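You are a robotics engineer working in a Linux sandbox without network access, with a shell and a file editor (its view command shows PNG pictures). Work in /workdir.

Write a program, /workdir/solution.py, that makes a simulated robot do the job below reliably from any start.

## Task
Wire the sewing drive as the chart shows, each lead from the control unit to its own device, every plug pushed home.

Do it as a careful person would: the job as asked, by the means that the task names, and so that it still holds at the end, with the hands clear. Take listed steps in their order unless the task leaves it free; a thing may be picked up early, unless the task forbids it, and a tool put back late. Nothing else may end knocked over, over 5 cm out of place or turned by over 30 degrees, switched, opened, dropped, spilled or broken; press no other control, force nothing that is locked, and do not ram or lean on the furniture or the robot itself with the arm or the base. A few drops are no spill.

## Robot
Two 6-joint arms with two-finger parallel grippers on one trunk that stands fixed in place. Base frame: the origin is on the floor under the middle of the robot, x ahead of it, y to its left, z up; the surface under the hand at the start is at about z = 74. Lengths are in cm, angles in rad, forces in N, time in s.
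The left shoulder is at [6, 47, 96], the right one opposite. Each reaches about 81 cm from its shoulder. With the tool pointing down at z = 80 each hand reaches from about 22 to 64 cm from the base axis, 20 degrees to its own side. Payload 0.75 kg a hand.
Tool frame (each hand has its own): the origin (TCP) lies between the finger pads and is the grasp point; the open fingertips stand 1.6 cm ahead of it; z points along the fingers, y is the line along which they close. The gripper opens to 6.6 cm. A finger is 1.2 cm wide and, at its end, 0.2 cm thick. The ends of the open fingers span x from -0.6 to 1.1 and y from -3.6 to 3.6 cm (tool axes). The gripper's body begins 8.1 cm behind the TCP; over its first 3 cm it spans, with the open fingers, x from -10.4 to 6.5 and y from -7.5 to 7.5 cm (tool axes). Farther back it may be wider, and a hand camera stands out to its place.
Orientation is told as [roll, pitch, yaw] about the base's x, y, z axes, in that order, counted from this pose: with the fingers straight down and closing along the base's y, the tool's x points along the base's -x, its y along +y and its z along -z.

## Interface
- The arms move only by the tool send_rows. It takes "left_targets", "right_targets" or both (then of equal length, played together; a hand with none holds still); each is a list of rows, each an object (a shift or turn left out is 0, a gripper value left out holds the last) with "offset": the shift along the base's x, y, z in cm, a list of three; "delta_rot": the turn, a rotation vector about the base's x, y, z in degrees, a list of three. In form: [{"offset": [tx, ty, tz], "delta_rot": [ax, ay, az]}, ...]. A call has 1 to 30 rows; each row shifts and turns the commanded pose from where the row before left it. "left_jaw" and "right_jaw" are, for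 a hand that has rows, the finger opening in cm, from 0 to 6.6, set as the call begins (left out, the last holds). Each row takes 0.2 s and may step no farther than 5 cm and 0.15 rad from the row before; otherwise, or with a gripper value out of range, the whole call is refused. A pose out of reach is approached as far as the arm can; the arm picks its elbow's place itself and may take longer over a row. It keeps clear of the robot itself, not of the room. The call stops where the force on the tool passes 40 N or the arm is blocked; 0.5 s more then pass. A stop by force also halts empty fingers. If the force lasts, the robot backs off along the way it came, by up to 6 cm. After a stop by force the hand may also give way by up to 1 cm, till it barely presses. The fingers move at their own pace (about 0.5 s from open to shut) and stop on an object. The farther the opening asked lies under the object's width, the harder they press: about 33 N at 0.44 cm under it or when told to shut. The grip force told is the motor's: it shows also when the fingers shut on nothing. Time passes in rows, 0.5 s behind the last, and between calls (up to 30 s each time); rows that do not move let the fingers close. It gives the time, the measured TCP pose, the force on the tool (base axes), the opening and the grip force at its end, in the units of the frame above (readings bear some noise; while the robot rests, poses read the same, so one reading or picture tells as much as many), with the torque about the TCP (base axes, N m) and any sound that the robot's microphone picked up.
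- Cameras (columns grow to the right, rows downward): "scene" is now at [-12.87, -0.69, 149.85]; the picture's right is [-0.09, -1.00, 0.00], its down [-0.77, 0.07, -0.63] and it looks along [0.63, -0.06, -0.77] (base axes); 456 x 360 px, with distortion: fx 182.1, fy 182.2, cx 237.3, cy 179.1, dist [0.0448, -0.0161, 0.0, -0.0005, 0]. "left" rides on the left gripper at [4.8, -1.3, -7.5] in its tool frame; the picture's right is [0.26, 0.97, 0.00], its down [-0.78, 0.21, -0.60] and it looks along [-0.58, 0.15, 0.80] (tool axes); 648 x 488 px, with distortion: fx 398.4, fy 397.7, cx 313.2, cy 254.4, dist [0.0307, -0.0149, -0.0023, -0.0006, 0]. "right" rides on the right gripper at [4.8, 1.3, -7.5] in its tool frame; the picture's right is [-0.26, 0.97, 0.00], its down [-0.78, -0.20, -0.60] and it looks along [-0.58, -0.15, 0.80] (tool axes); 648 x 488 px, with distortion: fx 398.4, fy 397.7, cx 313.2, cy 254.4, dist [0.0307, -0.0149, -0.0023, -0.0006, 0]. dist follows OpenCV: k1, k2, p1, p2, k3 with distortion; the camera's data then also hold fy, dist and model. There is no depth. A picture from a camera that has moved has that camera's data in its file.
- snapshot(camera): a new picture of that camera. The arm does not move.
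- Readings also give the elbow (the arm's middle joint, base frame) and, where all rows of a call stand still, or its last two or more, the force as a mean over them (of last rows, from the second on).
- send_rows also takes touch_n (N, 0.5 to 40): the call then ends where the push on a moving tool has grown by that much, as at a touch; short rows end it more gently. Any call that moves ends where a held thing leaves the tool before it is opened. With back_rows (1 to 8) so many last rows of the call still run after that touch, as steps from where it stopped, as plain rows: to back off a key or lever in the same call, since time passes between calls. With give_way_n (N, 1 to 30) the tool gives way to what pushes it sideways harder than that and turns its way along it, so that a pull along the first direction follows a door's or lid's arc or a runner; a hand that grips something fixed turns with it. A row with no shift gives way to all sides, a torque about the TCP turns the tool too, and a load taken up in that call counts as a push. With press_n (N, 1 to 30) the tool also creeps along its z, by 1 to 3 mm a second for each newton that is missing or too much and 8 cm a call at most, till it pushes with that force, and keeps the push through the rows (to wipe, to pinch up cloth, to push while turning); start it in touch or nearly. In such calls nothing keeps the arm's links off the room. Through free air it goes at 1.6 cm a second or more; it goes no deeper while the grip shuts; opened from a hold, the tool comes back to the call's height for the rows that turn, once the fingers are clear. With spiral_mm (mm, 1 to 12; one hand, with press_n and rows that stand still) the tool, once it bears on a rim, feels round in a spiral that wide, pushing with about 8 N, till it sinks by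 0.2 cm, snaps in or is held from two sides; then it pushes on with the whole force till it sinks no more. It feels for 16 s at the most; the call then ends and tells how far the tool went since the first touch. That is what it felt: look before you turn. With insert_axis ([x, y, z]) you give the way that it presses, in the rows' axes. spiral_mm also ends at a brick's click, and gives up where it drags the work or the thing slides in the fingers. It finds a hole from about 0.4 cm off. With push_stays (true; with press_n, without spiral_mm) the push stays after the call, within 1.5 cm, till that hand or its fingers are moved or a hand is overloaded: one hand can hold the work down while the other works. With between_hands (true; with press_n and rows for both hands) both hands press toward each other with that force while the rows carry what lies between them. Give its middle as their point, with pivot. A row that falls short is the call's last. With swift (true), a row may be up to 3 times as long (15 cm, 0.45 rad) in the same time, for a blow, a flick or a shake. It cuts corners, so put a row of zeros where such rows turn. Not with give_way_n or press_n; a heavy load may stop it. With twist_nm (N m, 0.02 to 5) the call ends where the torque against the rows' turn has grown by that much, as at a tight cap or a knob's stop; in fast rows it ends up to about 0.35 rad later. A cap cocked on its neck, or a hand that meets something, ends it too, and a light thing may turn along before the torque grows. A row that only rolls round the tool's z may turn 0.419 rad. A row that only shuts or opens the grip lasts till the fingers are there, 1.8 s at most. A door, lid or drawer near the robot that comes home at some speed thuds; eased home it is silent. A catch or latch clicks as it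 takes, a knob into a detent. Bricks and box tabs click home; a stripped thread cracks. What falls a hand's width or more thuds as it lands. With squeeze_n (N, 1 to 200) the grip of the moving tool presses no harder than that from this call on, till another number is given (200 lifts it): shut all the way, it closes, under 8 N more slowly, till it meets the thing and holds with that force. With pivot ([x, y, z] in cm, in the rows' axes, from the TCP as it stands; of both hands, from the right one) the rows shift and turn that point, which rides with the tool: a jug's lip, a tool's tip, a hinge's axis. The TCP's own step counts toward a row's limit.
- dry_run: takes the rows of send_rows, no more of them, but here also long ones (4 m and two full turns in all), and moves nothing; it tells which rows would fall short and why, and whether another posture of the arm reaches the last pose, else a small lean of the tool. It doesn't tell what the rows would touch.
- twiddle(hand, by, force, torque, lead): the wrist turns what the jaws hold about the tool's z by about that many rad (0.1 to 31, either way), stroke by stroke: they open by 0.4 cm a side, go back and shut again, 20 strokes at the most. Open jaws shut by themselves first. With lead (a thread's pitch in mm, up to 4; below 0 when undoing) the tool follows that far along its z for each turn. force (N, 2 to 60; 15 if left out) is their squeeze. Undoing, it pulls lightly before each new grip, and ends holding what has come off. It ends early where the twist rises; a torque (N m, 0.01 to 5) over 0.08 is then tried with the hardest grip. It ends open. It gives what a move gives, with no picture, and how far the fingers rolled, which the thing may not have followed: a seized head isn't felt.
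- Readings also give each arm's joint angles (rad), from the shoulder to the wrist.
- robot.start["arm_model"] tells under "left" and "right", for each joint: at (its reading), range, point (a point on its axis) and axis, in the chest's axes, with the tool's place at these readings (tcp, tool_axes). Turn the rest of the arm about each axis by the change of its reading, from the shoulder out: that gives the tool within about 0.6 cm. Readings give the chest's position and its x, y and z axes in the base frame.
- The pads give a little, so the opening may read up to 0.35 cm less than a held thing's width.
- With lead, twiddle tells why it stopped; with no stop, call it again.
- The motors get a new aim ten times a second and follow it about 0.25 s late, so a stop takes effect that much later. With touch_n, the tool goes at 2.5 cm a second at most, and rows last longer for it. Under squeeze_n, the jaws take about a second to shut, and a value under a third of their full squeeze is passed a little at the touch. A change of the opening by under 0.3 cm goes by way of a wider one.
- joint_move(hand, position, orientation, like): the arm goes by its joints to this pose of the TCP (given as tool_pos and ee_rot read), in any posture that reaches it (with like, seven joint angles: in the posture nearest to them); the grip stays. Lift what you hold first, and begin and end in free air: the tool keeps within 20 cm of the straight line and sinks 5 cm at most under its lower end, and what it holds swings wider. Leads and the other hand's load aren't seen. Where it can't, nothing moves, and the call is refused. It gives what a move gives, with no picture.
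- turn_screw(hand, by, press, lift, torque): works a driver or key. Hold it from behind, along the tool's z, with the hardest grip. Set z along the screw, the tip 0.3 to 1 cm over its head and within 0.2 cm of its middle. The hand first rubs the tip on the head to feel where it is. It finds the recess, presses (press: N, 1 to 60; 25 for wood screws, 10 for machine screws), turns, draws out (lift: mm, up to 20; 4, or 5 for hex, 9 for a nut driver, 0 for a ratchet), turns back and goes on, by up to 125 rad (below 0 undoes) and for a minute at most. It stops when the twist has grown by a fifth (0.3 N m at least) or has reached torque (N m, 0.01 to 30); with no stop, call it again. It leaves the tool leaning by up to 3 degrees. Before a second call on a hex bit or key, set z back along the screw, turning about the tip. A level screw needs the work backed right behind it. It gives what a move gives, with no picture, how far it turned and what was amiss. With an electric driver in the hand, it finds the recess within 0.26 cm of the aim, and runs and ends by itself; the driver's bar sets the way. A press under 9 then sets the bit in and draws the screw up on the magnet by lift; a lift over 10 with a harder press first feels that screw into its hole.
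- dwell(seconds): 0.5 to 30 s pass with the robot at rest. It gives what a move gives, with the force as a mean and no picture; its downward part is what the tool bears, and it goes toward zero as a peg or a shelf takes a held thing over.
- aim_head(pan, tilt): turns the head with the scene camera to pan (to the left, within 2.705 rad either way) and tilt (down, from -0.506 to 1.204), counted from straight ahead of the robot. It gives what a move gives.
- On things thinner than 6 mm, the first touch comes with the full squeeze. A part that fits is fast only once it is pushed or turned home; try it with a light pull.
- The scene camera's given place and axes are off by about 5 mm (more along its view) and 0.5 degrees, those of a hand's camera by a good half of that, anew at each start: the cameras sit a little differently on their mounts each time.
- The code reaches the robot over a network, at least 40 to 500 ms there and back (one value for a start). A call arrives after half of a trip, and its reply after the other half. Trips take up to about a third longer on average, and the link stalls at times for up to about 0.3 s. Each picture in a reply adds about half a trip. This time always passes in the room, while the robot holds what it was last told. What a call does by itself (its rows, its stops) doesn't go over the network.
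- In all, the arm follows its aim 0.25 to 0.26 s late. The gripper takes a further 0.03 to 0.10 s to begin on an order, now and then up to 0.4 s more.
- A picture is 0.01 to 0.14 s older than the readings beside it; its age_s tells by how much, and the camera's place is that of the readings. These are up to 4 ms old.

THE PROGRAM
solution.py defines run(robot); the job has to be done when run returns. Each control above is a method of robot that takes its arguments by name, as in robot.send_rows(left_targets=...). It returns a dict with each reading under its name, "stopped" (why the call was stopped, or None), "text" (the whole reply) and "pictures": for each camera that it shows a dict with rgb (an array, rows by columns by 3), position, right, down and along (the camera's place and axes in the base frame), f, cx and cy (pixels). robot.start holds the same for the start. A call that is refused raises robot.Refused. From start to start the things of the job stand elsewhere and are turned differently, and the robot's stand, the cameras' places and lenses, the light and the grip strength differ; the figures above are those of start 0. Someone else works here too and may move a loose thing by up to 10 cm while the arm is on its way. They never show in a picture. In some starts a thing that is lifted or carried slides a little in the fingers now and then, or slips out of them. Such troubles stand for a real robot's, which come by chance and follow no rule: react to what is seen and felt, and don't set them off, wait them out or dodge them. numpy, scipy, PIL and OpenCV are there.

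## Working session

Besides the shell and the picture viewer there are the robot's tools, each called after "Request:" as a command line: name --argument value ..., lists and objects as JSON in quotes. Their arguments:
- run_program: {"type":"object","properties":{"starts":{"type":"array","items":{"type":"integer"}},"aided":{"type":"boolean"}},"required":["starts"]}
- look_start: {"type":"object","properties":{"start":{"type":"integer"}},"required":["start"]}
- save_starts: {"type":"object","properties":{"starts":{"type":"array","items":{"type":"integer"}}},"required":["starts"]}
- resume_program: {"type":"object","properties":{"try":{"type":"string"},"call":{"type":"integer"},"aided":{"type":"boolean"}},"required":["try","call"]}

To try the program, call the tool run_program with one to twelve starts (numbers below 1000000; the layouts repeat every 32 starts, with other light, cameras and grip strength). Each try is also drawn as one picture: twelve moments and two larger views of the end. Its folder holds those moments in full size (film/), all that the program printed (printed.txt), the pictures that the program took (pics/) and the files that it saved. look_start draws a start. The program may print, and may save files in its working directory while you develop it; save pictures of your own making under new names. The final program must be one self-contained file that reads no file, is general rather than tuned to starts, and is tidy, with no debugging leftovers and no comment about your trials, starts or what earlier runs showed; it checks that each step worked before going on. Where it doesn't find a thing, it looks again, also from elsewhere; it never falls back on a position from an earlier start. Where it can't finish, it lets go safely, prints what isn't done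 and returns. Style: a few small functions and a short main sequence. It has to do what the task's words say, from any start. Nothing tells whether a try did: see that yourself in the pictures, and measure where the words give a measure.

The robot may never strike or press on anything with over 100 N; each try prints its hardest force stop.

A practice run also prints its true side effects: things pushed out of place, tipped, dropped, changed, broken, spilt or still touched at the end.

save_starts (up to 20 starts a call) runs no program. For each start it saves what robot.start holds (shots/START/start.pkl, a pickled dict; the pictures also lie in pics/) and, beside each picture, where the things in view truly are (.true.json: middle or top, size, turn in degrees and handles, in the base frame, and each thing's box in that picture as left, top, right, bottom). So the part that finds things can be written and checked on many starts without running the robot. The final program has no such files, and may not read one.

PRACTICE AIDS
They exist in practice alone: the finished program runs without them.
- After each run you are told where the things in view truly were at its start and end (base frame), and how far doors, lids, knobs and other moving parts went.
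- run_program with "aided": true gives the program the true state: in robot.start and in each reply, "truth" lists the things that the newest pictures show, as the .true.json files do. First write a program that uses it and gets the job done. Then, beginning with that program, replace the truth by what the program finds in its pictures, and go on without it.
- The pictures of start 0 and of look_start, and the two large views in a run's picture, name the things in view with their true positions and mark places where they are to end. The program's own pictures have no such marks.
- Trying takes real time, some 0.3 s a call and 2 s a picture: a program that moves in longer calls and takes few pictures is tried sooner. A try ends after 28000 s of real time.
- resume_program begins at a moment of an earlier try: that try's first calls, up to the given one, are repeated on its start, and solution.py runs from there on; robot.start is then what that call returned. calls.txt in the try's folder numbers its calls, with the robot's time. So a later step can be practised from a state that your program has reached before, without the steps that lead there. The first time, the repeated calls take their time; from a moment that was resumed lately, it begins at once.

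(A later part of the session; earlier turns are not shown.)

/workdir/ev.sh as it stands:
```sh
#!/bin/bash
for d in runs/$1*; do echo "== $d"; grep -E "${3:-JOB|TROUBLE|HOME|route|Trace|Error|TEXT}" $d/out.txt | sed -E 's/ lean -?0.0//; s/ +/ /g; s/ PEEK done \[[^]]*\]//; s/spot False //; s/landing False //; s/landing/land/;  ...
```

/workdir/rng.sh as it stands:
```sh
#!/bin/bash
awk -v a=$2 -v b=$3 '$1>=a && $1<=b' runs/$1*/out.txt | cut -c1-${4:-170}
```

Request:
run_program --starts '[147,179,144,145,146,148,149,129,137,143,134,162]' --aided true

```text
start 147: the program ran to its end; ended at 1429 s after 775 calls; force stops 0; side effects: sd white lead b on the floor; sd white lead a is still touched; picture: runs/035_start147/film.png
truly, at the start (base frame, cm): yellow lead middle [41.4, -29.7, 74.3]; yellow plug middle [45.4, -43.1, 74.7], turned -154.0 degrees; yellow plug middle [48.8, -41.4, 74.7], turned -155.0 degrees; red lead middle [33.5, -49.2, 74.3]; red plug middle [36.2, -36.6, 74.7], turned -21.0 degrees; red plug middle [39.7, -37.9, 74.7], turned -21.0 degrees; blue lead middle [51.3, 22.1, 74.3]; blue plug middle [52.5, 12.4, 74.7], turned 152.0 degrees; blue plug middle [55.8, 10.6, 74.7], turned 152.0 degrees; green lead middle [48.9, 19.7, 74.4]; green plug middle [45.0, 32.0, 74.7], turned 28.0 degrees; green plug middle [48.3, 33.8, 74.7], turned 28.0 degrees; white lead middle [40.1, -16.9, 74.4]; white plug middle [40.1, -3.8, 74.7], turned -6.0 degrees; white plug middle [44.2, -4.7, 74.7], turned -12.0 degrees; wiring chart middle [74.3, -16.1, 87.3], turned -89.0 degrees
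truly, at the end (base frame, cm): yellow lead middle [45.9, 10.6, 75.6]; yellow plug middle [56.9, 25.0, 77.2], turned 91.0 degrees; yellow plug middle [57.0, -3.6, 77.2], turned 90.0 degrees; red lead middle [45.6, 1.5, 75.4]; red plug middle [55.9, -7.7, 77.2], turned -91.0 degrees; red plug middle [55.9, 10.4, 77.1], turned -88.0 degrees; blue lead middle [47.9, -25.0, 76.0]; blue plug middle [56.1, -32.0, 77.2], turned -90.0 degrees; blue plug middle [56.1, -12.0, 77.2], turned 90.0 degrees; green lead middle [46.1, -29.0, 76.5]; green plug middle [57.0, -42.5, 77.2], turned -90.0 degrees; green plug middle [57.0, -16.2, 77.2], turned 90.0 degrees
the fingers did not close squarely on the red plug alone
the fingers did not close squarely on the yellow plug alone
the white plug is no longer where it was seen
the white lead is not in the lamp socket of the control unit
the white lead is not in the lamp socket of the device

start 179: the program ran to its end; ended at 1212 s after 638 calls; force stops 57, the hardest at 56 N; side effects: none; picture: runs/035_start179/film.png
truly, at the start (base frame, cm): yellow lead middle [41.4, -29.7, 74.3]; yellow plug middle [45.4, -43.1, 74.7], turned -154.0 degrees; yellow plug middle [48.8, -41.4, 74.7], turned -155.0 degrees; red lead middle [33.5, -49.2, 74.3]; red plug middle [36.2, -36.6, 74.7], turned -21.0 degrees; red plug middle [39.7, -37.9, 74.7], turned -21.0 degrees; blue lead middle [51.3, 22.1, 74.3]; blue plug middle [52.5, 12.4, 74.7], turned 152.0 degrees; blue plug middle [55.8, 10.6, 74.7], turned 152.0 degrees; green lead middle [48.9, 19.7, 74.4]; green plug middle [45.0, 32.0, 74.7], turned 28.0 degrees; green plug middle [48.3, 33.8, 74.7], turned 28.0 degrees; white lead middle [40.1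, -16.9, 74.4]; white plug middle [40.1, -3.8, 74.7], turned -6.0 degrees; white plug middle [44.2, -4.7, 74.7], turned -12.0 degrees
truly, at the end (base frame, cm): yellow lead middle [44.1, -33.1, 74.4]; yellow plug middle [43.3, -46.7, 74.7], turned -176.0 degrees; yellow plug middle [45.8, -47.1, 74.8], turned -174.0 degrees; red lead middle [40.8, -6.0, 74.8]; red plug middle [55.9, -7.8, 77.2], turned -90.0 degrees; red plug middle [40.7, -20.7, 74.9], turned -172.0 degrees; blue lead middle [44.8, -24.4, 75.4]; blue plug middle [56.0, -32.0, 77.2], turned -91.0 degrees; blue plug middle [56.0, -12.0, 77.2], turned -90.0 degrees; green lead middle [46.1, -30.9, 77.3]; green plug middle [56.9, -16.2, 77.2], turned -90.0 degrees; green plug middle [56.9, -42.5, 77.2], turned -90.0 degrees; white lead middle [46.3, -35.7, 75.8]; white plug middle [55.9, -20.5, 77.2], turned -89.0 degrees; white plug middle [55.9, -51.5, 77.2], turned -90.0 degrees
 is now the measured one
the right arm fell short: stopped in row 4 (right hand): the force on the tool passed its limit at 40 N (the readings are from after the stop); the commanded pose is now the measured one
the right arm fell short: stopped in row 4 (right hand): the force on the tool passed its limit at 40 N (the readings are from after the stop); the commanded pose is now the measured one
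the right arm fell short: stopped in row 4 (right hand): the force on the tool passed its limit at 40 N (the readings are from after the stop); the commanded pose is now the measured one
the right arm fell short: stopped in row 4 (right hand): the force on the tool passed its limit at 40 N (the readings are from after the stop); the commanded pose is now the measured one
the right arm fell short: stopped in row 4 (right hand): the force on the tool passed its limit at 40 N (the readings are from after the stop); the commanded pose is now the measured one
the right arm fell short: stopped in row 4 (right hand): the force on the tool passed its limit at 40 N (the readings are from after the stop); the commanded pose is now the measured one
the right arm fell short: stopped in row 4 (right hand): the force on the tool passed its limit at 40 N (the readings are from after the stop); the commanded pose is now the measured one
the right arm fell short: stopped in row 4 (right hand): the force on the tool passed its limit at 40 N (the readings are from after the stop); the commanded pose is now the measured one
the right arm fell short: stopped in row 4 (right hand): the force on the tool passed its limit at 40 N (the readings are from after the stop); the commanded pose is now the measured one
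the right arm fell short: stopped in row 4 (right hand): the force on the tool passed its limit at 40 N (the readings are from after the stop); the commanded pose is now the measured one
the right arm fell short: stopped in row 4 (right hand): the force on the tool passed its limit at 40 N (the readings are from after the stop); the commanded pose is now the measured one
the right arm fell short: stopped in row 4 (right hand): the force on the tool passed its limit at 40 N (the readings are from after the stop); the commanded pose is now the measured one
the fingers did not close squarely on the red plug alone
the yellow lead is not in the pedal socket of the control unit
the yellow lead is not in the pedal socket of the device
the red lead is not in the motor socket of the device

start 144: the program ran to its end; ended at 1120 s after 555 calls; force stops 0; side effects: none; picture: runs/035_start144/film.png
truly, at the start (base frame, cm): yellow lead middle [35.3, -33.4, 74.4]; yellow plug middle [35.4, -47.3, 74.7], turned -172.0 degrees; yellow plug middle [39.2, -46.8, 74.7], turned -172.0 degrees; red lead middle [31.7, -51.9, 74.3]; red plug middle [28.8, -39.3, 74.7], turned 5.0 degrees; red plug middle [32.6, -39.0, 74.7], turned 5.0 degrees; blue lead middle [33.6, 11.5, 74.3]; blue plug middle [33.4, -1.9, 74.7], turned -166.0 degrees; blue plug middle [37.1, -0.9, 74.7], turned -166.0 degrees; green lead middle [28.8, 4.4, 74.3]; green plug middle [24.7, 16.2, 74.7], turned 31.0 degrees; green plug middle [27.9, 18.2, 74.7], turned 31.0 degrees; white lead middle [30.5, -19.0, 74.4]; white plug middle [25.3, -7.1, 74.7], turned 16.0 degrees; white plug middle [29.0, -6.2, 74.7], turned 15.0 degrees; wiring chart middle [64.9, -16.5, 87.3],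 turned -90.0 degrees
truly, at the end (base frame, cm): yellow lead middle [35.7, 10.4, 76.0]; yellow plug middle [46.9, 25.0, 77.2], turned 90.0 degrees; yellow plug middle [47.0, -3.6, 77.2], turned 89.0 degrees; red lead middle [34.2, 1.9, 75.8]; red plug middle [45.9, -7.8, 77.1], turned -90.0 degrees; red plug middle [45.9, 10.5, 77.1], turned 90.0 degrees; blue lead middle [34.9, -22.2, 76.3]; blue plug middle [46.1, -12.0, 77.2], turned 91.0 degrees; blue plug middle [46.0, -32.0, 77.2], turned -90.0 degrees; green lead middle [35.4, -28.2, 75.1]; green plug middle [46.9, -16.2, 77.2], turned -90.0 degrees; green plug middle [46.9, -42.5, 77.2], turned -90.0 degrees; white lead middle [38.7, -35.2, 76.4]; white plug middle [45.9, -20.4, 77.2], turned 89.0 degrees; white plug middle [45.9, -51.5, 77.3], turned -96.0 degrees
all plugs are home

start 145: the program ran to its end; ended at 1231 s after 666 calls; force stops 0; side effects: none; picture: runs/035_start145/film.png
truly, at the start (base frame, cm): yellow lead middle [42.9, -19.5, 74.3]; yellow plug middle [44.0, -33.5, 74.7], turned -168.0 degrees; yellow plug middle [47.7, -32.6, 74.7], turned -168.0 degrees; red lead middle [34.5, -48.0, 74.3]; red plug middle [32.7, -35.3, 74.7], turned -1.0 degrees; red plug middle [36.5, -35.3, 74.7], turned -1.0 degrees; blue lead middle [40.0, 26.9, 74.3]; blue plug middle [41.9, 15.0, 74.7], turned -157.0 degrees; blue plug middle [44.6, 13.8, 74.7], turned -169.0 degrees; green lead middle [36.5, 23.5, 74.5]; green plug middle [42.2, 35.4, 75.0], turned -41.0 degrees; green plug middle [46.8, 34.0, 74.8], turned -33.0 degrees; white lead middle [33.4, -16.6, 74.3]; white plug middle [36.7, -4.1, 74.7], turned -23.0 degrees; white plug middle [40.2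, -5.6, 74.7], turned -23.0 degrees; wiring chart middle [69.6, -11.5, 87.3], turned -91.0 degrees
truly, at the end (base frame, cm): yellow lead middle [41.2, 15.2, 75.9]; yellow plug middle [52.0, 30.0, 77.2], turned -90.0 degrees; yellow plug middle [51.9, 1.4, 77.2], turned 88.0 degrees; red lead middle [42.0, 7.9, 75.0]; red plug middle [50.8, 15.5, 77.2], turned -91.0 degrees; red plug middle [50.9, -2.8, 77.1], turned -90.0 degrees; blue lead middle [40.8, -17.6, 76.0]; blue plug middle [51.0, -27.0, 77.2], turned -90.0 degrees; blue plug middle [51.1, -6.9, 77.2], turned 87.0 degrees; green lead middle [41.9, -25.1, 76.8]; green plug middle [52.0, -37.5, 77.2], turned -90.0 degrees; green plug middle [51.9, -11.2, 77.2], turned -59.0 degrees; white lead middle [43.9, -30.3, 76.4]; white plug middle [51.0, -46.5, 77.2], turned -90.0 degrees; white plug middle [51.0, -15.4, 77.2], turned -90.0 degrees
the fingers did not close squarely on the blue plug alone
all plugs are home

start 146: the program ran to its end; ended at 1204 s after 637 calls; force stops 0; side effects: none; picture: runs/035_start146/film.png
truly, at the start (base frame, cm): yellow lead middle [49.3, -18.3, 74.3]; yellow plug middle [43.6, -29.9, 74.7], turned 143.0 degrees; yellow plug middle [46.7, -32.2, 74.7], turned 143.0 degrees; red lead middle [30.0, -35.4, 74.3]; red plug middle [30.7, -22.5, 74.7], turned -12.0 degrees; red plug middle [34.4, -23.3, 74.7], turned -12.0 degrees; blue lead middle [38.1, 27.1, 74.3]; blue plug middle [44.5, 15.7, 74.7], turned -143.0 degrees; blue plug middle [47.5, 18.0, 74.7], turned -142.0 degrees; green lead middle [33.0, 36.0, 74.4]; green plug middle [37.9, 49.1, 74.7], turned -27.0 degrees; green plug middle [41.2, 47.2, 74.7], turned -29.0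 degrees; white lead middle [34.9, -3.1, 74.3]; white plug middle [33.5, 9.8, 74.7], turned -2.0 degrees; white plug middle [37.3, 9.7, 74.7], turned -2.0 degrees; wiring chart middle [69.9, -1.5, 87.3], turned -90.0 degrees
truly, at the end (base frame, cm): yellow lead middle [43.1, 27.0, 76.6]; yellow plug middle [51.9, 11.4, 77.2], turned 90.0 degrees; yellow plug middle [51.9, 40.0, 77.2], turned 93.0 degrees; red lead middle [39.3, 14.8, 75.3]; red plug middle [50.9, 25.5, 77.2], turned -90.0 degrees; red plug middle [50.9, 7.2, 77.2], turned -91.0 degrees; blue lead middle [39.0, -6.9, 75.6]; blue plug middle [51.0, -16.9, 77.3], turned -93.0 degrees; blue plug middle [51.1, 2.9, 77.2], turned -88.0 degrees; green lead middle [42.4, -14.3, 75.4]; green plug middle [51.9, -1.2, 77.2], turned -90.0 degrees; white lead middle [41.2, -20.7, 75.8]; white plug middle [50.9, -36.4, 77.2], turned -91.0 degrees
all plugs are home

start 148: the program ran to its end; ended at 1252 s after 694 calls; force stops 0; side effects: none; picture: runs/035_start148/film.png
truly, at the start (base frame, cm): yellow lead middle [44.0, -35.3, 74.4]; yellow plug middle [47.2, -48.9, 74.7], turned -158.0 degrees; yellow plug middle [50.6, -47.5, 74.7], turned -159.0 degrees; red lead middle [31.0, -44.5, 74.3]; red plug middle [30.7, -31.6, 74.7], turned -7.0 degrees; red plug middle [34.5, -32.1, 74.7], turned -7.0 degrees; blue lead middle [48.2, 18.5, 74.4]; blue plug middle [43.9, 6.8, 74.7], turned 172.0 degrees; blue plug middle [47.3, 4.8, 74.7], turned 167.0 degrees; green lead middle [43.9, 25.9, 74.3]; green plug middle [38.8, 39.0, 74.7], turned 14.0 degrees; green plug middle [42.6, 39.7, 74.7], turned 12.0 degrees; white lead middle [40.8, -22.8, 74.4]; white plug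 middle [39.6, -9.7, 74.7], turned -5.0 degrees; white plug middle [43.6, -10.3, 74.7], turned 1.0 degrees
truly, at the end (base frame, cm): yellow lead middle [43.1, 15.8, 75.3]; yellow plug middle [52.0, 30.0, 77.2], turned -90.0 degrees; yellow plug middle [52.0, 1.4, 77.2], turned -90.0 degrees; red lead middle [41.1, 8.0, 77.1]; red plug middle [50.9, -2.8, 77.1], turned -91.0 degrees; red plug middle [50.9, 15.5, 77.1], turned -90.0 degrees; blue lead middle [42.1, -20.2, 77.0]; blue plug middle [51.1, -7.1, 77.2], turned 92.0 degrees; green lead middle [40.1, -24.9, 76.0]; green plug middle [51.9, -11.2, 77.2], turned -91.0 degrees; green plug middle [52.0, -37.5, 77.2], turned -90.0 degrees; white lead middle [41.3, -30.6, 75.8]; white plug middle [51.0, -15.4, 77.2], turned -90.0 degrees; white plug middle [50.9, -46.5, 77.2], turned -89.0 degrees
all plugs are home

start 149: the program ran to its end; ended at 1295 s after 629 calls; force stops 0; side effects: none; picture: runs/035_start149/film.png
truly, at the start (base frame, cm): yellow lead middle [37.3, -27.5, 74.3]; yellow plug middle [38.6, -41.5, 74.7], turned -162.0 degrees; yellow plug middle [42.2, -40.3, 74.7], turned -162.0 degrees; red lead middle [34.7, -39.3, 74.3]; red plug middle [29.4, -27.5, 74.7], turned 15.0 degrees; red plug middle [33.1, -26.5, 74.7], turned 15.0 degrees; blue lead middle [49.1, 26.0, 74.4]; blue plug middle [46.0, 13.7, 74.7], turned 165.0 degrees; blue plug middle [49.7, 12.8, 74.7], turned 165.0 degrees; green lead middle [42.3, 28.0, 74.3]; green plug middle [34.5, 39.5, 74.7], turned 26.0 degrees; green plug middle [37.9, 41.2, 74.7], turned 26.0 degrees; white lead middle [47.0, -14.1, 74.3]; white plug middle [44.2, -2.0, 74.7], turned 17.0 degrees; white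 plug middle [47.8, -0.9, 74.7], turned 17.0 degrees
truly, at the end (base frame, cm): yellow lead middle [40.7, 20.2, 76.3]; yellow plug middle [51.9, 35.0, 77.2], turned 91.0 degrees; yellow plug middle [51.9, 6.4, 77.2], turned -109.0 degrees; red lead middle [40.1, 11.5, 75.7]; red plug middle [50.9, 2.2, 77.2], turned -91.0 degrees; red plug middle [50.8, 20.5, 77.2], turned 90.0 degrees; blue lead middle [42.2, -15.2, 77.4]; blue plug middle [51.1, -22.0, 77.1], turned -90.0 degrees; blue plug middle [51.1, -2.0, 77.2], turned 90.0 degrees; green lead middle [40.4, -19.3, 75.5]; green plug middle [52.0, -32.5, 77.2], turned -90.0 degrees; green plug middle [52.0, -6.2, 77.2], turned 90.0 degrees; white lead middle [42.5, -25.1, 75.9]; white plug middle [50.9, -41.5, 77.2], turned -90.0 degrees; white plug middle [50.9, -10.4, 77.2], turned 89.0 degrees
all plugs are home

start 129: the program ran to its end; ended at 1532 s after 726 calls; force stops 0; side effects: none; picture: runs/035_start129/film.png
truly, at the start (base frame, cm): yellow lead middle [38.9, -20.1, 74.4]; yellow plug middle [41.8, -33.2, 74.7], turned -157.0 degrees; yellow plug middle [45.6, -33.0, 74.7], turned -156.0 degrees; red lead middle [32.6, -17.6, 74.3]; red plug middle [30.8, -5.4, 74.7], turned -17.0 degrees; red plug middle [36.5, -4.7, 74.7], turned 4.0 degrees; blue lead middle [37.3, 30.2, 74.4]; blue plug middle [34.6, 17.3, 74.7], turned 171.0 degrees; blue plug middle [37.5, 17.2, 74.7], turned 174.0 degrees; green lead middle [34.8, 33.6, 74.3]; green plug middle [37.2, 47.5, 74.7], turned -17.0 degrees; green plug middle [40.7, 46.1, 74.8], turned -16.0 degrees; white lead middle [28.9, -5.9, 74.3]; white plug middle [35.8, 5.0, 74.7], turned 2.0 degrees; wiring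 chart middle [64.9, -1.5, 87.3], turned -90.0 degrees
truly, at the end (base frame, cm): yellow lead middle [35.7, 25.3, 76.0]; yellow plug middle [46.9, 40.0, 77.2], turned 90.0 degrees; yellow plug middle [47.0, 11.4, 77.2], turned 90.0 degrees; red lead middle [36.0, 18.7, 76.2]; red plug middle [45.9, 7.3, 77.1], turned -92.0 degrees; red plug middle [45.9, 25.6, 77.3], turned -92.0 degrees; blue lead middle [36.1, -7.2, 75.6]; blue plug middle [46.1, 3.0, 77.2], turned -90.0 degrees; blue plug middle [46.1, -17.0, 77.2], turned -89.0 degrees; green lead middle [36.0, -15.2, 75.8]; green plug middle [47.0, -27.5, 77.2], turned 90.0 degrees; green plug middle [46.9, -1.2, 77.2], turned -90.0 degrees; white lead middle [36.8, -20.0, 75.2]; white plug middle [46.0, -5.4, 77.2], turned -90.0 degrees; white plug middle [45.9, -36.4, 77.2], turned -92.0 degrees
the right arm fell short: stopped in row 5 (right hand): the held thing left the tool; the commanded pose is now the measured one
all plugs are home

start 137: the program ran to its end; ended at 1138 s after 611 calls; force stops 0; side effects: none; picture: runs/035_start137/film.png
truly, at the start (base frame, cm): yellow lead middle [38.0, -27.1, 74.7]; yellow plug middle [41.7, -39.1, 74.7], turned -154.0 degrees; yellow plug middle [45.1, -37.4, 74.7], turned -154.0 degrees; red lead middle [31.0, -32.0, 74.3]; red plug middle [34.4, -19.5, 74.7], turned -23.0 degrees; red plug middle [37.8, -21.0, 74.7], turned -23.0 degrees; blue lead middle [38.1, 21.3, 74.3]; blue plug middle [39.1, 8.2, 74.7], turned -167.0 degrees; blue plug middle [42.8, 9.1, 74.7], turned -167.0 degrees; green lead middle [35.7, 4.3, 74.3]; green plug middle [26.0, 14.3, 74.7], turned 36.0 degrees; green plug middle [29.1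, 16.6, 74.7], turned 36.0 degrees; white lead middle [32.1, -17.5, 74.3]; white plug middle [38.6, -7.5, 74.7], turned -22.0 degrees; white plug middle [42.1, -8.9, 74.7], turned -22.0 degrees; wiring chart middle [64.9, -16.5, 87.3], turned -90.0 degrees
truly, at the end (base frame, cm): yellow lead middle [35.9, 10.7, 75.4]; yellow plug middle [46.9, 25.0, 77.2], turned 90.0 degrees; yellow plug middle [47.0, -3.6, 77.2], turned 90.0 degrees; red lead middle [35.8, 1.9, 75.6]; red plug middle [45.9, -7.7, 77.2], turned -92.0 degrees; red plug middle [45.9, 10.5, 77.2], turned -89.0 degrees; blue lead middle [39.1, -25.1, 75.8]; blue plug middle [46.1, -32.0, 77.2], turned -90.0 degrees; blue plug middle [46.1, -12.0, 77.2], turned 91.0 degrees; green lead middle [35.1, -30.0, 75.7]; green plug middle [46.9, -16.2, 77.2], turned -90.0 degrees; green plug middle [46.8, -42.5, 77.2], turned -90.0 degrees; white lead middle [36.6, -35.3, 76.0]; white plug middle [45.9, -20.4, 77.2], turned -90.0 degrees; white plug middle [45.9, -51.6, 77.2], turned -88.0 degrees
all plugs are home

start 143: the program ran to its end; ended at 1056 s after 599 calls; force stops 1, the hardest at 42 N; side effects: none; picture: runs/035_start143/film.png
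truly, at the start (base frame, cm): yellow lead middle [36.5, -34.6, 74.3]; yellow plug middle [38.5, -48.4, 74.7], turned -163.0 degrees; yellow plug middle [42.1, -47.2, 74.7], turned -168.0 degrees; red lead middle [39.7, -34.6, 74.3]; red plug middle [39.1, -21.8, 74.7], turned -6.0 degrees; red plug middle [41.6, -21.8, 74.7], turned -1.0 degrees; blue lead middle [34.6, 11.7, 74.3]; blue plug middle [28.0, 0.7, 74.7], turned 163.0 degrees; blue plug middle [31.5, -1.3, 74.7], turned 156.0 degrees; green lead middle [35.8, 14.4, 74.5]; green plug middle [33.0, 28.6, 74.7], turned 1.0 degrees; green plug middle [39.8, 27.8, 74.7], turned -1.0 degrees; white lead middle [30.1, -20.4, 74.3]; white plug middle [33.1, -7.8, 74.7], turned -21.0 degrees; white plug middle [36.6, -9.1, 74.7], turned -22.0 degrees; wiring chart middle [64.9, -16.5, 87.3], turned -90.0 degrees
truly, at the end (base frame, cm): yellow lead middle [37.3, 11.7, 76.0]; yellow plug middle [46.9, -3.6, 77.2], turned -91.0 degrees; yellow plug middle [47.0, 25.0, 77.2], turned 90.0 degrees; red lead middle [36.5, 0.8, 75.7]; red plug middle [45.9, -7.8, 77.2], turned -91.0 degrees; red plug middle [45.9, 10.5, 77.2], turned -90.0 degrees; blue lead middle [34.5, -21.2, 75.4]; blue plug middle [46.1, -12.0, 77.2], turned 90.0 degrees; blue plug middle [46.0, -32.0, 77.2], turned -89.0 degrees; green lead middle [35.0, -29.0, 76.1]; green plug middle [46.9, -16.2, 77.2], turned -90.0 degrees; green plug middle [46.9, -42.5, 77.2], turned 87.0 degrees; white lead middle [37.0, -36.3, 75.5]; white plug middle [45.9, -51.5, 77.2], turned 93.0 degrees; white plug middle [45.9, -20.5, 77.1], turned -89.0 degrees
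the right arm fell short: stopped in row 1 (right hand): the force on the tool passed its limit at 42 N (the readings are from after the stop); the commanded pose is now the measured one
all plugs are home

start 134: the program ran to its end; ended at 1272 s after 644 calls; force stops 0; side effects: none; picture: runs/035_start134/film.png
truly, at the start (base frame, cm): yellow lead middle [47.8, -17.6, 74.4]; yellow plug middle [44.4, -31.0, 74.7], turned 177.0 degrees; yellow plug middle [48.1, -31.7, 74.7], turned 178.0 degrees; red lead middle [33.8, -40.5, 74.3]; red plug middle [32.3, -27.6, 74.7], turned -1.0 degrees; red plug middle [36.1, -27.7, 74.7], turned -1.0 degrees; blue lead middle [41.5, 30.8, 74.3]; blue plug middle [39.9, 17.8, 74.7], turned -179.0 degrees; blue plug middle [43.7, 17.9, 74.7], turned -179.0 degrees; green lead middle [26.9, 12.1, 74.2]; green plug middle [28.7, 25.9, 74.7], turned -15.0 degrees; green plug middle [32.4, 24.9, 74.7], turned -15.0 degrees; white lead middle [43.5, -14.2, 74.3]; white plug middle [38.8, -2.0, 74.7], turned 13.0 degrees; white plug middle [42.2, -1.6, 74.7], turned 13.0 degrees; wiring chart middle [69.9, -6.5, 87.3], turned -90.0 degrees
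truly, at the end (base frame, cm): yellow lead middle [40.7, 21.1, 76.2]; yellow plug middle [51.9, 35.0, 77.2], turned 90.0 degrees; yellow plug middle [51.9, 6.4, 77.2], turned 90.0 degrees; red lead middle [41.0, 12.4, 75.1]; red plug middle [50.9, 2.2, 77.2], turned -90.0 degrees; red plug middle [50.9, 20.5, 77.1], turned -90.0 degrees; blue lead middle [40.7, -14.8, 77.0]; blue plug middle [51.0, -2.1, 77.2], turned -87.0 degrees; blue plug middle [51.1, -22.0, 77.2], turned 90.0 degrees; green lead middle [40.1, -18.6, 76.0]; green plug middle [51.9, -32.5, 77.2], turned 90.0 degrees; green plug middle [51.9, -6.2, 77.2], turned -167.0 degrees; white lead middle [43.3, -25.9, 76.3]; white plug middle [50.9, -41.4, 77.2], turned -87.0 degrees; white plug middle [51.0, -10.4, 77.2], turned -90.0 degrees
all plugs are home

start 162: the program ran to its end; ended at 1103 s after 640 calls; force stops 0; side effects: none; picture: runs/035_start162/film.png
truly, at the start (base frame, cm): yellow lead middle [45.7, -22.1, 74.3]; yellow plug middle [42.6, -35.7, 74.7], turned 175.0 degrees; yellow plug middle [46.4, -36.0, 74.7], turned 175.0 degrees; red lead middle [45.3, -17.8, 74.5]; red plug middle [41.8, -6.1, 74.7], turned 23.0 degrees; red plug middle [45.3, -4.6, 74.7], turned 23.0 degrees; blue lead middle [40.3, 29.5, 74.3]; blue plug middle [43.5, 16.7, 74.7], turned -158.0 degrees; blue plug middle [47.0, 18.2, 74.7], turned -158.0 degrees; green lead middle [27.8, 29.7, 74.3]; green plug middle [30.4, 43.4, 74.7], turned -18.0 degrees; green plug middle [34.0, 42.2, 74.7], turned -18.0 degrees; white lead middle [35.7, -2.1, 74.3]; white plug middle [31.1, 10.0, 74.7], turned 13.0 degrees; white plug middle [34.8, 10.8, 74.7], turned 13.0 degrees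; wiring chart middle [69.9, -1.5, 87.3], turned -90.0 degrees
truly, at the end (base frame, cm): yellow lead middle [41.6, 26.2, 76.3]; yellow plug middle [52.0, 40.0, 77.2], turned 89.0 degrees; red lead middle [39.4, 16.6, 76.3]; red plug middle [50.8, 25.5, 77.1], turned 90.0 degrees; blue lead middle [43.5, -10.3, 75.7]; green lead middle [40.2, -13.8, 75.5]; white lead middle [41.2, -20.8, 75.7]; white plug middle [50.9, -36.5, 77.2], turned -90.0 degrees
all plugs are home
```

```bash
cd /workdir; ./ev.sh 035_start147 170 "JOB|TROUBLE|route|Trace|Error|TEXT" | grep -v reversed; ./rng.sh 035_start147 35 110 200 | sed -E 's/ +/ /g' | grep -v -E "look |push|CHECK"
```

```text
== runs/035_start147
37 JOB right white cost 0.8 grasp 0.1 -0.10 pitch 20 from (-17.4 8.4 y 80) land (-12.0 -42.0 y -95) to -8.40
79 JOB right white cost 0.6 grasp 0.1 -0.10 pitch 20 from (-11.5 -40.9 y -90) to -39.50
116 JOB left green cost 9.9 grasp 0.1 -0.10 pitch 20 from (-12.0 42.9 y 119) spot (-18.0 6.0 y -30) land (-12.0 26.0 y 101) to None
143 JOB left green cost 11.1 grasp 0.1 -0.10 pitch 20 from (-23.2 9.2 y -120) spot (-18.0 5.9 y -30) land (-17.0 36.0 y 88) to None
168 JOB right green cost 2.4 grasp 1.2 -0.55 pitch 10 from (-18.1 5.7 y -69) land (-17.0 2.0 y 103) to -30.50
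220 JOB right green cost 1.2 grasp 0.1 -0.10 pitch 20 from (-17.7 4.4 y 70) to -4.20
269 JOB left blue cost 15.0 grasp 1.9 -0.10 pitch 10 lean 0.2 from (-4.8 24.6 y -120) spot (-18.0 13.9 y 29) land (-14.5 34.0 y 108) to None
295 JOB right blue cost 8.9 grasp 6.0 -0.55 pitch 20 crossed from (-18.3 14.3 y 10) land (-17.0 6.0 y 78) to -20.00
339 JOB right blue cost 5.9 grasp 4.9 -0.10 pitch 35 from (-15.7 5.0 y 119) to 0.00
377 JOB right red cost 23.1 grasp 0.4 -0.10 pitch 40 from (-21.3 -24.4 y 70) land (-17.0 -6.0 y -99) to 4.20
427 JOB right red cost 20.8 grasp 7.0 -0.55 pitch -20 back crossed from (-17.1 -12.3 y -100) spot (-18.0 17.9 y -120) to None
430 TROUBLE replan roll 34 tilt 7
432 JOB right red cost 20.7 grasp 5.4 -0.10 pitch 7 back lean 0.4 from (-17.1 -12.1 1.2 yaw -100) roll 34 spot (-18.0 3.9 y -59) to None
446 JOB left red cost 1.4 grasp 0.4 -0.55 pitch 28 from (-18.0 3.2 y -60) to 22.50
455 TROUBLE the fingers did not close squarely on the red plug alone
461 JOB left red cost 1.8 grasp 1.1 -0.55 pitch 35 from (-17.5 0.6 y -69) to 22.50
520 JOB right yellow cost 22.7 grasp 6.9 3.00 pitch 40 from (-9.1 -28.6 y -60) spot (-18.0 19.9 y 29) land (-17.0 0.0 y -87) to None
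527 TROUBLE the fingers did not close squarely on the yellow plug alone
540 JOB right yellow cost 27.7 grasp 10.6 -0.10 pitch 28 crossed from (-12.7 -30.3 y -60) spot (-18.0 19.9 y 29) land (-17.0 0.0 y -87) to None
551 TEXT heard: pop, pop
560 TEXT heard: thud
563 TEXT heard: thud, thud, thud
596 JOB right white cost 0.8 grasp 0.1 -0.10 pitch 20 from (-1.5 -8.4 3.2 yaw 0) land (-17.0 -32.0 y -80) to -8.40
599 TROUBLE the white plug is no longer where it was seen
631 JOB left yellow cost 8.6 grasp 1.6 -0.55 pitch 35 from (-15.4 2.0 y -60) land (-17.0 38.0 y 76) to 8.40
695 JOB left yellow cost 8.4 grasp 0.6 -0.10 pitch 0 back from (-21.3 36.0 y 140) spot (-10.5 32.0 y 90) to None
709 JOB left yellow cost 0.3 grasp 0.1 -0.10 pitch 20 from (-10.6 31.5 y 100) to 37.00
37 plugs [('y', '(-9.1 -28.6 0.8 yaw -69)', 0.83), ('y', '(-12.4 -30.3 0.8 yaw -60)', 0.82), ('r', '(-17.8 -25.9 0.7 yaw 70)', 0.83), ('r', '(-21.3 -24.4 0.7 yaw 70)', 0.8), ('b', '(-4.8 24.6 0.7 y
37 JOB right white cost 0.8 grasp 0.1 -0.10 pitch 20 lean 0.0 from (-17.4 8.4 0.8 yaw 80) spot False landing (-12.0 -42.0 0.8 yaw -95) to -8.40
40 hover fit 0.90 [-0.06 -0.04 -0.01 0.13 -1.07 3.94] roll 0 vs truth [-0.16 0.82 0.04] pitch -0.3 yaw 1.0
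44 down [ 0.06 0.02 0.02 -0.01 0.1 0.2 ]
45 width 1.36
45 hoist ['(-17.0 8.3 52.7 yaw 0) pitch 95', '(-12.9 -52.4 52.7 yaw 0) pitch 95', '(-7.5 -18.1 31.1 yaw 180) pitch 65'] [0.35 0.32 0.36]
48 PEEK up [ 7. 18. 5.] w(-15.0 9.0 53.7 y1 t166) w(-16.9 8.2 7.1 y-178 t2)
52 PEEK on [-6. -4. -1.] w(-6.3 -18.1 30.8 y1 t135) w(-12.4 -40.9 0.8 y-176 t88)
55 hold fit True 0.62 [ 0.02 -0.05 0.04 0.02 0.14 -0.11] vs truth [-0.53 -0. 0.04] pitch 0.4 yaw 1.3 1.36
58 hold fit True 0.62 [-0.02 0.01 -0.01 -0.01 -0.27 0.17] vs truth [-0.52 0. 0.01] pitch -0.2 yaw 0.9 1.36
65 at rim [ 0.02 -0.05 -0.04 -0.11 0.05 0.26] room 0.50 [-12.6 -7.7 1.8]
76 home fit white -8.40 0.57 [-0.01 0.02 0. 1.53 -0.49 -0.1 ] vs truth [-0.57 0.09 -0.01] pitch -1.5 yaw 0.9
77 HOME white -8.40 PEEK done [14. 10. -6.] w(-1.0 -8.5 3.2 y0 t91)
79 plugs [('y', '(-9.1 -28.6 0.8 yaw -69)', 0.83), ('y', '(-12.4 -30.3 0.8 yaw -60)', 0.82), ('r', '(-17.7 -25.8 0.7 yaw 70)', 0.84), ('r', '(-21.3 -24.4 0.7 yaw 70)', 0.8), ('b', '(-4.8 24.6 0.7 y
79 JOB right white cost 0.6 grasp 0.1 -0.10 pitch 20 lean 0.0 from (-11.5 -40.9 0.8 yaw -90) spot False landing False to -39.50
81 hover fit 0.96 [-0.06 -0.01 0.02 2.24 -0.88 -0.15] roll 0 vs truth [ 0.13 -0. -0.14] pitch 6.2 yaw 5.8
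85 down [-0.13 -0.11 -0. -0.01 0.05 -0.47]
86 width 1.35
89 hold fit True 0.50 [ 0.03 -0.05 -0.03 -0.02 1.38 -0.23] vs truth [ 0.15 0.12 -0.08] pitch 1.7 yaw 9.6 1.35
92 hold fit True 0.70 [ 0.01 -0.01 -0.01 0.02 -0.11 -0.6 ] vs truth [ 0.14 0.07 -0.04] pitch 2.4 yaw 10.4 1.35
99 at rim [-0.06 -0.01 -0.04 0.03 0.05 0.21] room 0.58 [-11.1 3. 3.7]
109 home fit white -39.50 0.56 [-0.01 0.01 -0.05 -7.1 -1.58 0.48] vs truth [ 0.15 0.22 -0.15] pitch 0.4 yaw 9.5
110 HOME white -39.50 PEEK done [12. -4. -6.] w(-1.0 -8.5 3.2 y0 t91) w(-1.7 -39.7 3.3 y-8 t88)
```

```bash
cd /workdir && ./ev.sh 035_start179 150 "JOB|route|Trace|Error|TEXT" | grep -v reversed | head -32
```

```text
== runs/035_start179
40 JOB right white cost 0.8 grasp 0.1 -0.10 pitch 20 from (-17.4 8.4 y 80) land (-12.0 -42.0 y -95) to -8.40
84 JOB right white cost 0.6 grasp 0.1 -0.10 pitch 20 from (-13.6 -42.3 y -100) to -39.50
124 JOB left green cost 9.9 grasp 0.1 -0.10 pitch 20 from (-8.8 45.0 y 119) spot (-18.0 5.9 y -30) land (-12.0 26.0 y 102) to None
151 JOB right green cost 2.5 grasp 1.1 -0.55 pitch 20 from (-19.2 6.0 y -19) land (-17.0 2.0 y 103) to -30.50
210 JOB right green cost 1.0 grasp 0.1 -0.10 pitch 28 from (-16.8 -4.6 y 100) to -4.20
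260 JOB left blue cost 15.7 grasp 4.1 -0.10 pitch 10 lean 0.2 crossed from (-4.9 24.6 y -120) spot (-18.0 11.8 y 0) land (-14.5 32.0 y 108) to None
286 JOB left blue cost 12.5 grasp 0.1 -0.10 pitch 20 from (-17.5 11.7 y -40) spot (-18.0 5.9 y -30) land (-12.0 26.0 y 102) to None
311 JOB right blue cost 3.0 grasp 1.2 -0.55 pitch 10 from (-18.6 6.2 y -50) land (-14.5 0.0 y 76) to -20.00
355 JOB right blue cost 10.7 grasp 0.1 -0.10 pitch 20 edge from (-12.6 -3.7 1.0 yaw 70) roll -90 spot (-18.0 5.9 y 90) to None
368 JOB right blue cost 4.0 grasp 1.3 -0.10 pitch 20 from (-17.1 5.0 y 40) to 0.00
409 JOB right yellow cost 23.2 grasp 6.7 3.00 pitch 40 from (-9.3 -28.5 y -69) spot (-18.0 15.9 y 0) land (-17.0 -4.0 y -87) to None
425 JOB right yellow cost 25.5 grasp 7.7 3.00 pitch 40 from (-12.6 -30.3 y -60) spot (-18.0 15.9 y 0) land (-17.0 -4.0 y -87) to None
435 JOB right yellow cost 26.3 grasp 7.4 -0.95 pitch 35 from (-9.1 -28.5 y -60) land (-19.0 -6.0 y -96) to 8.40
444 TEXT stopped in row 10 (right hand): the force on the tool passed its limit at 40 N (the readings are from after the stop)
448 TEXT stopped in row 6 (right hand): the force on the tool passed its limit at 40 N (the readings are from after the stop)
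452 TEXT stopped in row 14 (right hand): the force on the tool passed its limit at 56 N (the readings are from after the stop)
453 TEXT stopped in row 3 (right hand): the force on the tool passed its limit at 40 N (the readings are from after the stop)
454 TEXT stopped in row 4 (right hand): the force on the tool passed its limit at 40 N (the readings are from after the stop)
455 TEXT stopped in row 4 (right hand): the force on the tool passed its limit at 40 N (the readings are from after the stop)
456 TEXT stopped in row 4 (right hand): the force on the tool passed its limit at 40 N (the readings are from after the stop)
457 TEXT stopped in row 3 (right hand): the force on the tool passed its limit at 40 N (the readings are from after the stop)
458 TEXT stopped in row 4 (right hand): the force on the tool passed its limit at 40 N (the readings are from after the stop)
459 TEXT stopped in row 4 (right hand): the force on the tool passed its limit at 40 N (the readings are from after the stop)
460 TEXT stopped in row 4 (right hand): the force on the tool passed its limit at 40 N (the readings are from after the stop)
461 TEXT stopped in row 4 (right hand): the force on the tool passed its limit at 40 N (the readings are from after the stop)
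462 TEXT stopped in row 4 (right hand): the force on the tool passed its limit at 40 N (the readings are from after the stop)
463 TEXT stopped in row 4 (right hand): the force on the tool passed its limit at 40 N (the readings are from after the stop)
464 TEXT stopped in row 4 (right hand): the force on the tool passed its limit at 40 N (the readings are from after the stop)
465 TEXT stopped in row 4 (right hand): the force on the tool passed its limit at 40 N (the readings are from after the stop)
466 TEXT stopped in row 4 (right hand): the force on the tool passed its limit at 40 N (the readings are from after the stop)
467 TEXT stopped in row 4 (right hand): the force on the tool passed its limit at 40 N (the readings are from after the stop)
```

```bash
cd /workdir && ./rng.sh 035_start147 515 600 260 | sed -E 's/ +/ /g' | grep -v -E "push|CHECK|home fit"| cut -c1-250 | sed -E 's/jump.*//' ; ./rng.sh 035_start179 405 456 260 | sed -E 's/ +/ /g; s/jump.*//; s/\(the readings.*//' | grep -v -E "push|CHECK|TROUBLE (outside )?the right"
```

```text
516 look right False (-7.2 -22.4 12.2 yaw 179) 
518 look right True (-11.6 -34.6 13.5 yaw -179) 
520 look right False (-20.4 -22.7 12.9 yaw 145) 
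520 plugs [('y', '(-9.1 -28.6 0.8 yaw -60)', 0.77), ('y', '(-12.9 -30.3 0.8 yaw -60)', 0.67)]
520 JOB right yellow cost 22.7 grasp 6.9 3.00 pitch 40 lean 0.0 from (-9.1 -28.6 0.8 yaw -60) spot (-18.0 19.9 0.8 yaw 29) landing (-17.0 0.0 0.8 yaw -87) to None
522 look right False (-7.9 -30.4 4.2 yaw 120) 
522 propped 0.49 [0.49 0.4 0.49 0.48]
522 hover fit 0.49 [-0.05 0.09 -0.02 -0.35 -0.35 -5.03] roll 0 vs truth [ 0.03 -0.26 0.03] pitch -0.5 yaw 1.9
526 down [ 0.02 0.09 0.03 0.18 -0.18 -0.04]
527 width 1.11
527 TROUBLE the fingers did not close squarely on the yellow plug alone
532 look right False (-10.2 -26.3 18.0 yaw -179) 
534 look right True (-14.4 -29.7 21.3 yaw -179) 
537 look left True (-20.1 21.9 16.8 yaw -177) 
540 look right True (-19.0 1.8 16.8 yaw 178) 
540 plugs [('y', '(-9.1 -28.5 0.8 yaw -69)', 0.77), ('y', '(-12.7 -30.3 0.8 yaw -60)', 0.55)]
540 JOB right yellow cost 27.7 grasp 10.6 -0.10 pitch 28 lean 0.0 crossed from (-12.7 -30.3 0.8 yaw -60) spot (-18.0 19.9 0.8 yaw 29) landing (-17.0 0.0 0.8 yaw -87) to None
543 look right False (-12.6 -29.9 4.9 yaw 119) 
543 hover fit 0.82 [ 0.01 0.06 0.03 0.16 -0.6 4.61] roll 0 vs truth [-0.03 -0.18 0.08] pitch -0.2 yaw 0.6
547 down [-0.13 -0.11 -0.02 0.25 0.13 -0.07]
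548 width 1.37
549 hoist ['(-16.8 -23.8 54.5 yaw 92) pitch 95', '(-16.4 -11.8 54.5 yaw 92) pitch 95', '(-18.3 25.7 31.2 yaw -87) pitch 80'] [0.27 0.59 0.25]
551 TEXT heard: pop, pop
553 PEEK up [12. -2. 3.] y(-16.0 -22.2 56.5 y93 t160) y(-13.7 -24.2 8.1 y-99 t5) w(-18.6 -23.3 33.0 y-174 t12) w(-18.9 -21.1 35.1 y-171 t8)
557 PEEK on [-12. -16. -2.] y(-17.0 27.6 30.9 y93 t142) y(-15.9 0.4 0.7 y-87 t90) w(-16.1 24.7 8.1 y-173 t7) w(-17.7 28.9 9.3 y-170 t12)
557 put down (-18.0 19.9 0.8 yaw 29)
560 TEXT heard: thud
563 TEXT heard: thud, thud, thud
565 look left True (-20.2 21.9 16.7 yaw -178) 
568 look right True (-18.8 2.3 17.1 yaw 179) 
570 look right True (-11.3 -37.6 14.8 yaw 179) 
570 askew fit white -39.50 0.06 [ 0.12 0. 0.48 0.16 11.06 -0.18] vs truth [-31.1 -56.74 64.6 ] pitch 11.8 yaw -54.3
572 look right True (-10.1 -32.7 13.6 yaw 151) 
572 askew fit white -39.50 0.06 [ 0.13 -0. 0.48 -0.05 11.26 0.06] vs truth [-31.1 -56.76 64.59] pitch 12.0 yaw -54.3
574 look right True (-11.7 -41.0 14.6 yaw -163) 
574 askew fit white -39.50 0.06 [ 0.14 0. 0.49 0.39 10.78 -0.45] vs truth [-31.1 -56.76 64.6 ] pitch 11.5 yaw -54.5
577 look left False (-15.7 53.6 20.2 yaw -179) 
579 look left True (-15.2 36.3 20.7 yaw -179) 
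581 look left True (-19.2 18.3 20.6 yaw 179) 
584 look right True (-19.0 1.3 19.7 yaw 179) 
586 look right True (-14.4 -12.9 21.6 yaw 179) 
588 look right True (-14.6 -29.4 20.8 yaw -179) 
590 look right False (-21.1 1.1 12.3 yaw -179) 
592 look right True (-12.3 1.0 12.9 yaw 179) 
594 look right True (-8.5 -10.9 13.1 yaw -179) 
596 look right False (-6.5 -22.3 13.1 yaw 179) 
596 plugs [('y', '(-15.4 2.0 0.8 yaw -60)', 0.87), ('y', '(-19.6 19.7 0.8 yaw 59)', 0.64)]
596 JOB right white cost 0.8 grasp 0.1 -0.10 pitch 20 lean 0.0 from (-1.5 -8.4 3.2 yaw 0) spot False landing (-17.0 -32.0 0.8 yaw -80) to -8.40
599 look right True (-2.5 -8.5 7.1 yaw 179) 
599 hover fit 0.19 [ 0.45 0.31 0.05 -0.75 -0.58 -0.76] roll 0 vs truth [ -0.75 -48.93 62.57] pitch 0.1 yaw -55.5
599 TROUBLE the white plug is no longer where it was seen
405 look right True (-28.3 14.6 17.4 yaw -179) 
407 look right True (-18.0 -2.2 18.2 yaw 179) 
409 look right False (-12.2 -15.7 18.2 yaw -179) 
409 plugs [('y', '(-12.6 -30.1 0.8 yaw -60)', 0.79), ('y', '(-9.3 -28.5 0.8 yaw -69)', 0.69), ('r', '(-19.8 -23.7 0.7 yaw 59)', 0.81), ('r', '(-17.8 -25.9 0.7 yaw 70)', 0.77)]
409 JOB right yellow cost 23.2 grasp 6.7 3.00 pitch 40 lean 0.0 from (-9.3 -28.5 0.8 yaw -69) spot (-18.0 15.9 0.8 yaw 0) landing (-17.0 -4.0 0.8 yaw -87) to None
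411 look right False (-8.4 -30.1 4.6 yaw 111) 
411 propped 0.54 [0.61 0.63 0.5 0.54]
411 hover fit 0.54 [ 0.14 0.04 0.06 0.02 -0.51 4.93] roll 0 vs truth [-0.05 -0.16 0.11] pitch -0.2 yaw 1.0
415 down [-0.02 -0.04 0.03 0.24 0.13 -0.01]
416 width 1.13
416 TROUBLE the fingers did not close squarely on the yellow plug alone
421 look right False (-10.4 -26.3 17.9 yaw -179) 
423 look right True (-11.9 -13.5 17.9 yaw -179) 
425 look right True (-27.5 14.4 17.7 yaw -179) 
425 plugs [('y', '(-12.6 -30.3 0.8 yaw -60)', 0.79), ('y', '(-9.1 -28.5 0.8 yaw -69)', 0.74), ('r', '(-19.8 -23.7 0.7 yaw 59)', 0.78), ('r', '(-17.8 -25.9 0.7 yaw 70)', 0.76)]
425 JOB right yellow cost 25.5 grasp 7.7 3.00 pitch 40 lean 0.0 from (-12.6 -30.3 0.8 yaw -60) spot (-18.0 15.9 0.8 yaw 0) landing (-17.0 -4.0 0.8 yaw -87) to None
428 look right False (-10.8 -32.8 5.1 yaw 118) 
428 propped 0.27 [0.27 0.22 0.25 0.26]
428 hover fit 0.27 [-0.05 0.07 0.03 -0.53 -0.41 2.1 ] roll 0 vs truth [ 0.02 -0.15 0.08] pitch -0.7 yaw 1.1
428 TROUBLE the yellow plug is no longer where it was seen
433 look right True (-13.1 -28.8 17.9 yaw -179) 
435 look right True (-12.0 -13.4 17.9 yaw -179) 
435 plugs [('y', '(-9.1 -28.5 0.8 yaw -60)', 0.81), ('y', '(-12.6 -30.1 0.8 yaw -60)', 0.69), ('r', '(-19.8 -23.7 0.7 yaw 59)', 0.79), ('r', '(-17.8 -25.9 0.7 yaw 70)', 0.76)]
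435 JOB right yellow cost 26.3 grasp 7.4 -0.95 pitch 35 lean 0.0 from (-9.1 -28.5 0.8 yaw -60) spot False landing (-19.0 -6.0 0.8 yaw -96) to 8.40
437 look right False (-9.9 -27.0 4.9 yaw 119) 
437 propped 0.67 [0.67 0.59 0.66 0.67]
437 hover fit 0.67 [-0.05 0.08 0.04 -0.07 -0.41 -4.47] roll 0 vs truth [-0.1 -0.18 0.09] pitch -0.3 yaw 1.5
441 down [ 0.07 0.08 0.03 0.02 -0.12 -0.02]
442 width 1.36
442 hoist ['(-10.9 -27.7 53.3 yaw 83) pitch 95', '(-20.3 -17.8 53.3 yaw 83) pitch 95', '(-16.3 19.3 30.1 yaw -96) pitch 80'] [0.35 0.45 0.54]
444 TEXT stopped in row 10 (right hand): the force on the tool passed its limit at 40 N 
445 put down (-13.5 -40.0 0.8 yaw -90)
447 put down (-15.0 -38.5 0.8 yaw -90)
448 TEXT stopped in row 6 (right hand): the force on the tool passed its limit at 40 N 
452 TEXT stopped in row 14 (right hand): the force on the tool passed its limit at 56 N 
453 TEXT stopped in row 3 (right hand): the force on the tool passed its limit at 40 N 
454 TEXT stopped in row 4 (right hand): the force on the tool passed its limit at 40 N 
455 TEXT stopped in row 4 (right hand): the force on the tool passed its limit at 40 N 
456 TEXT stopped in row 4 (right hand): the force on the tool passed its limit at 40 N 
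```

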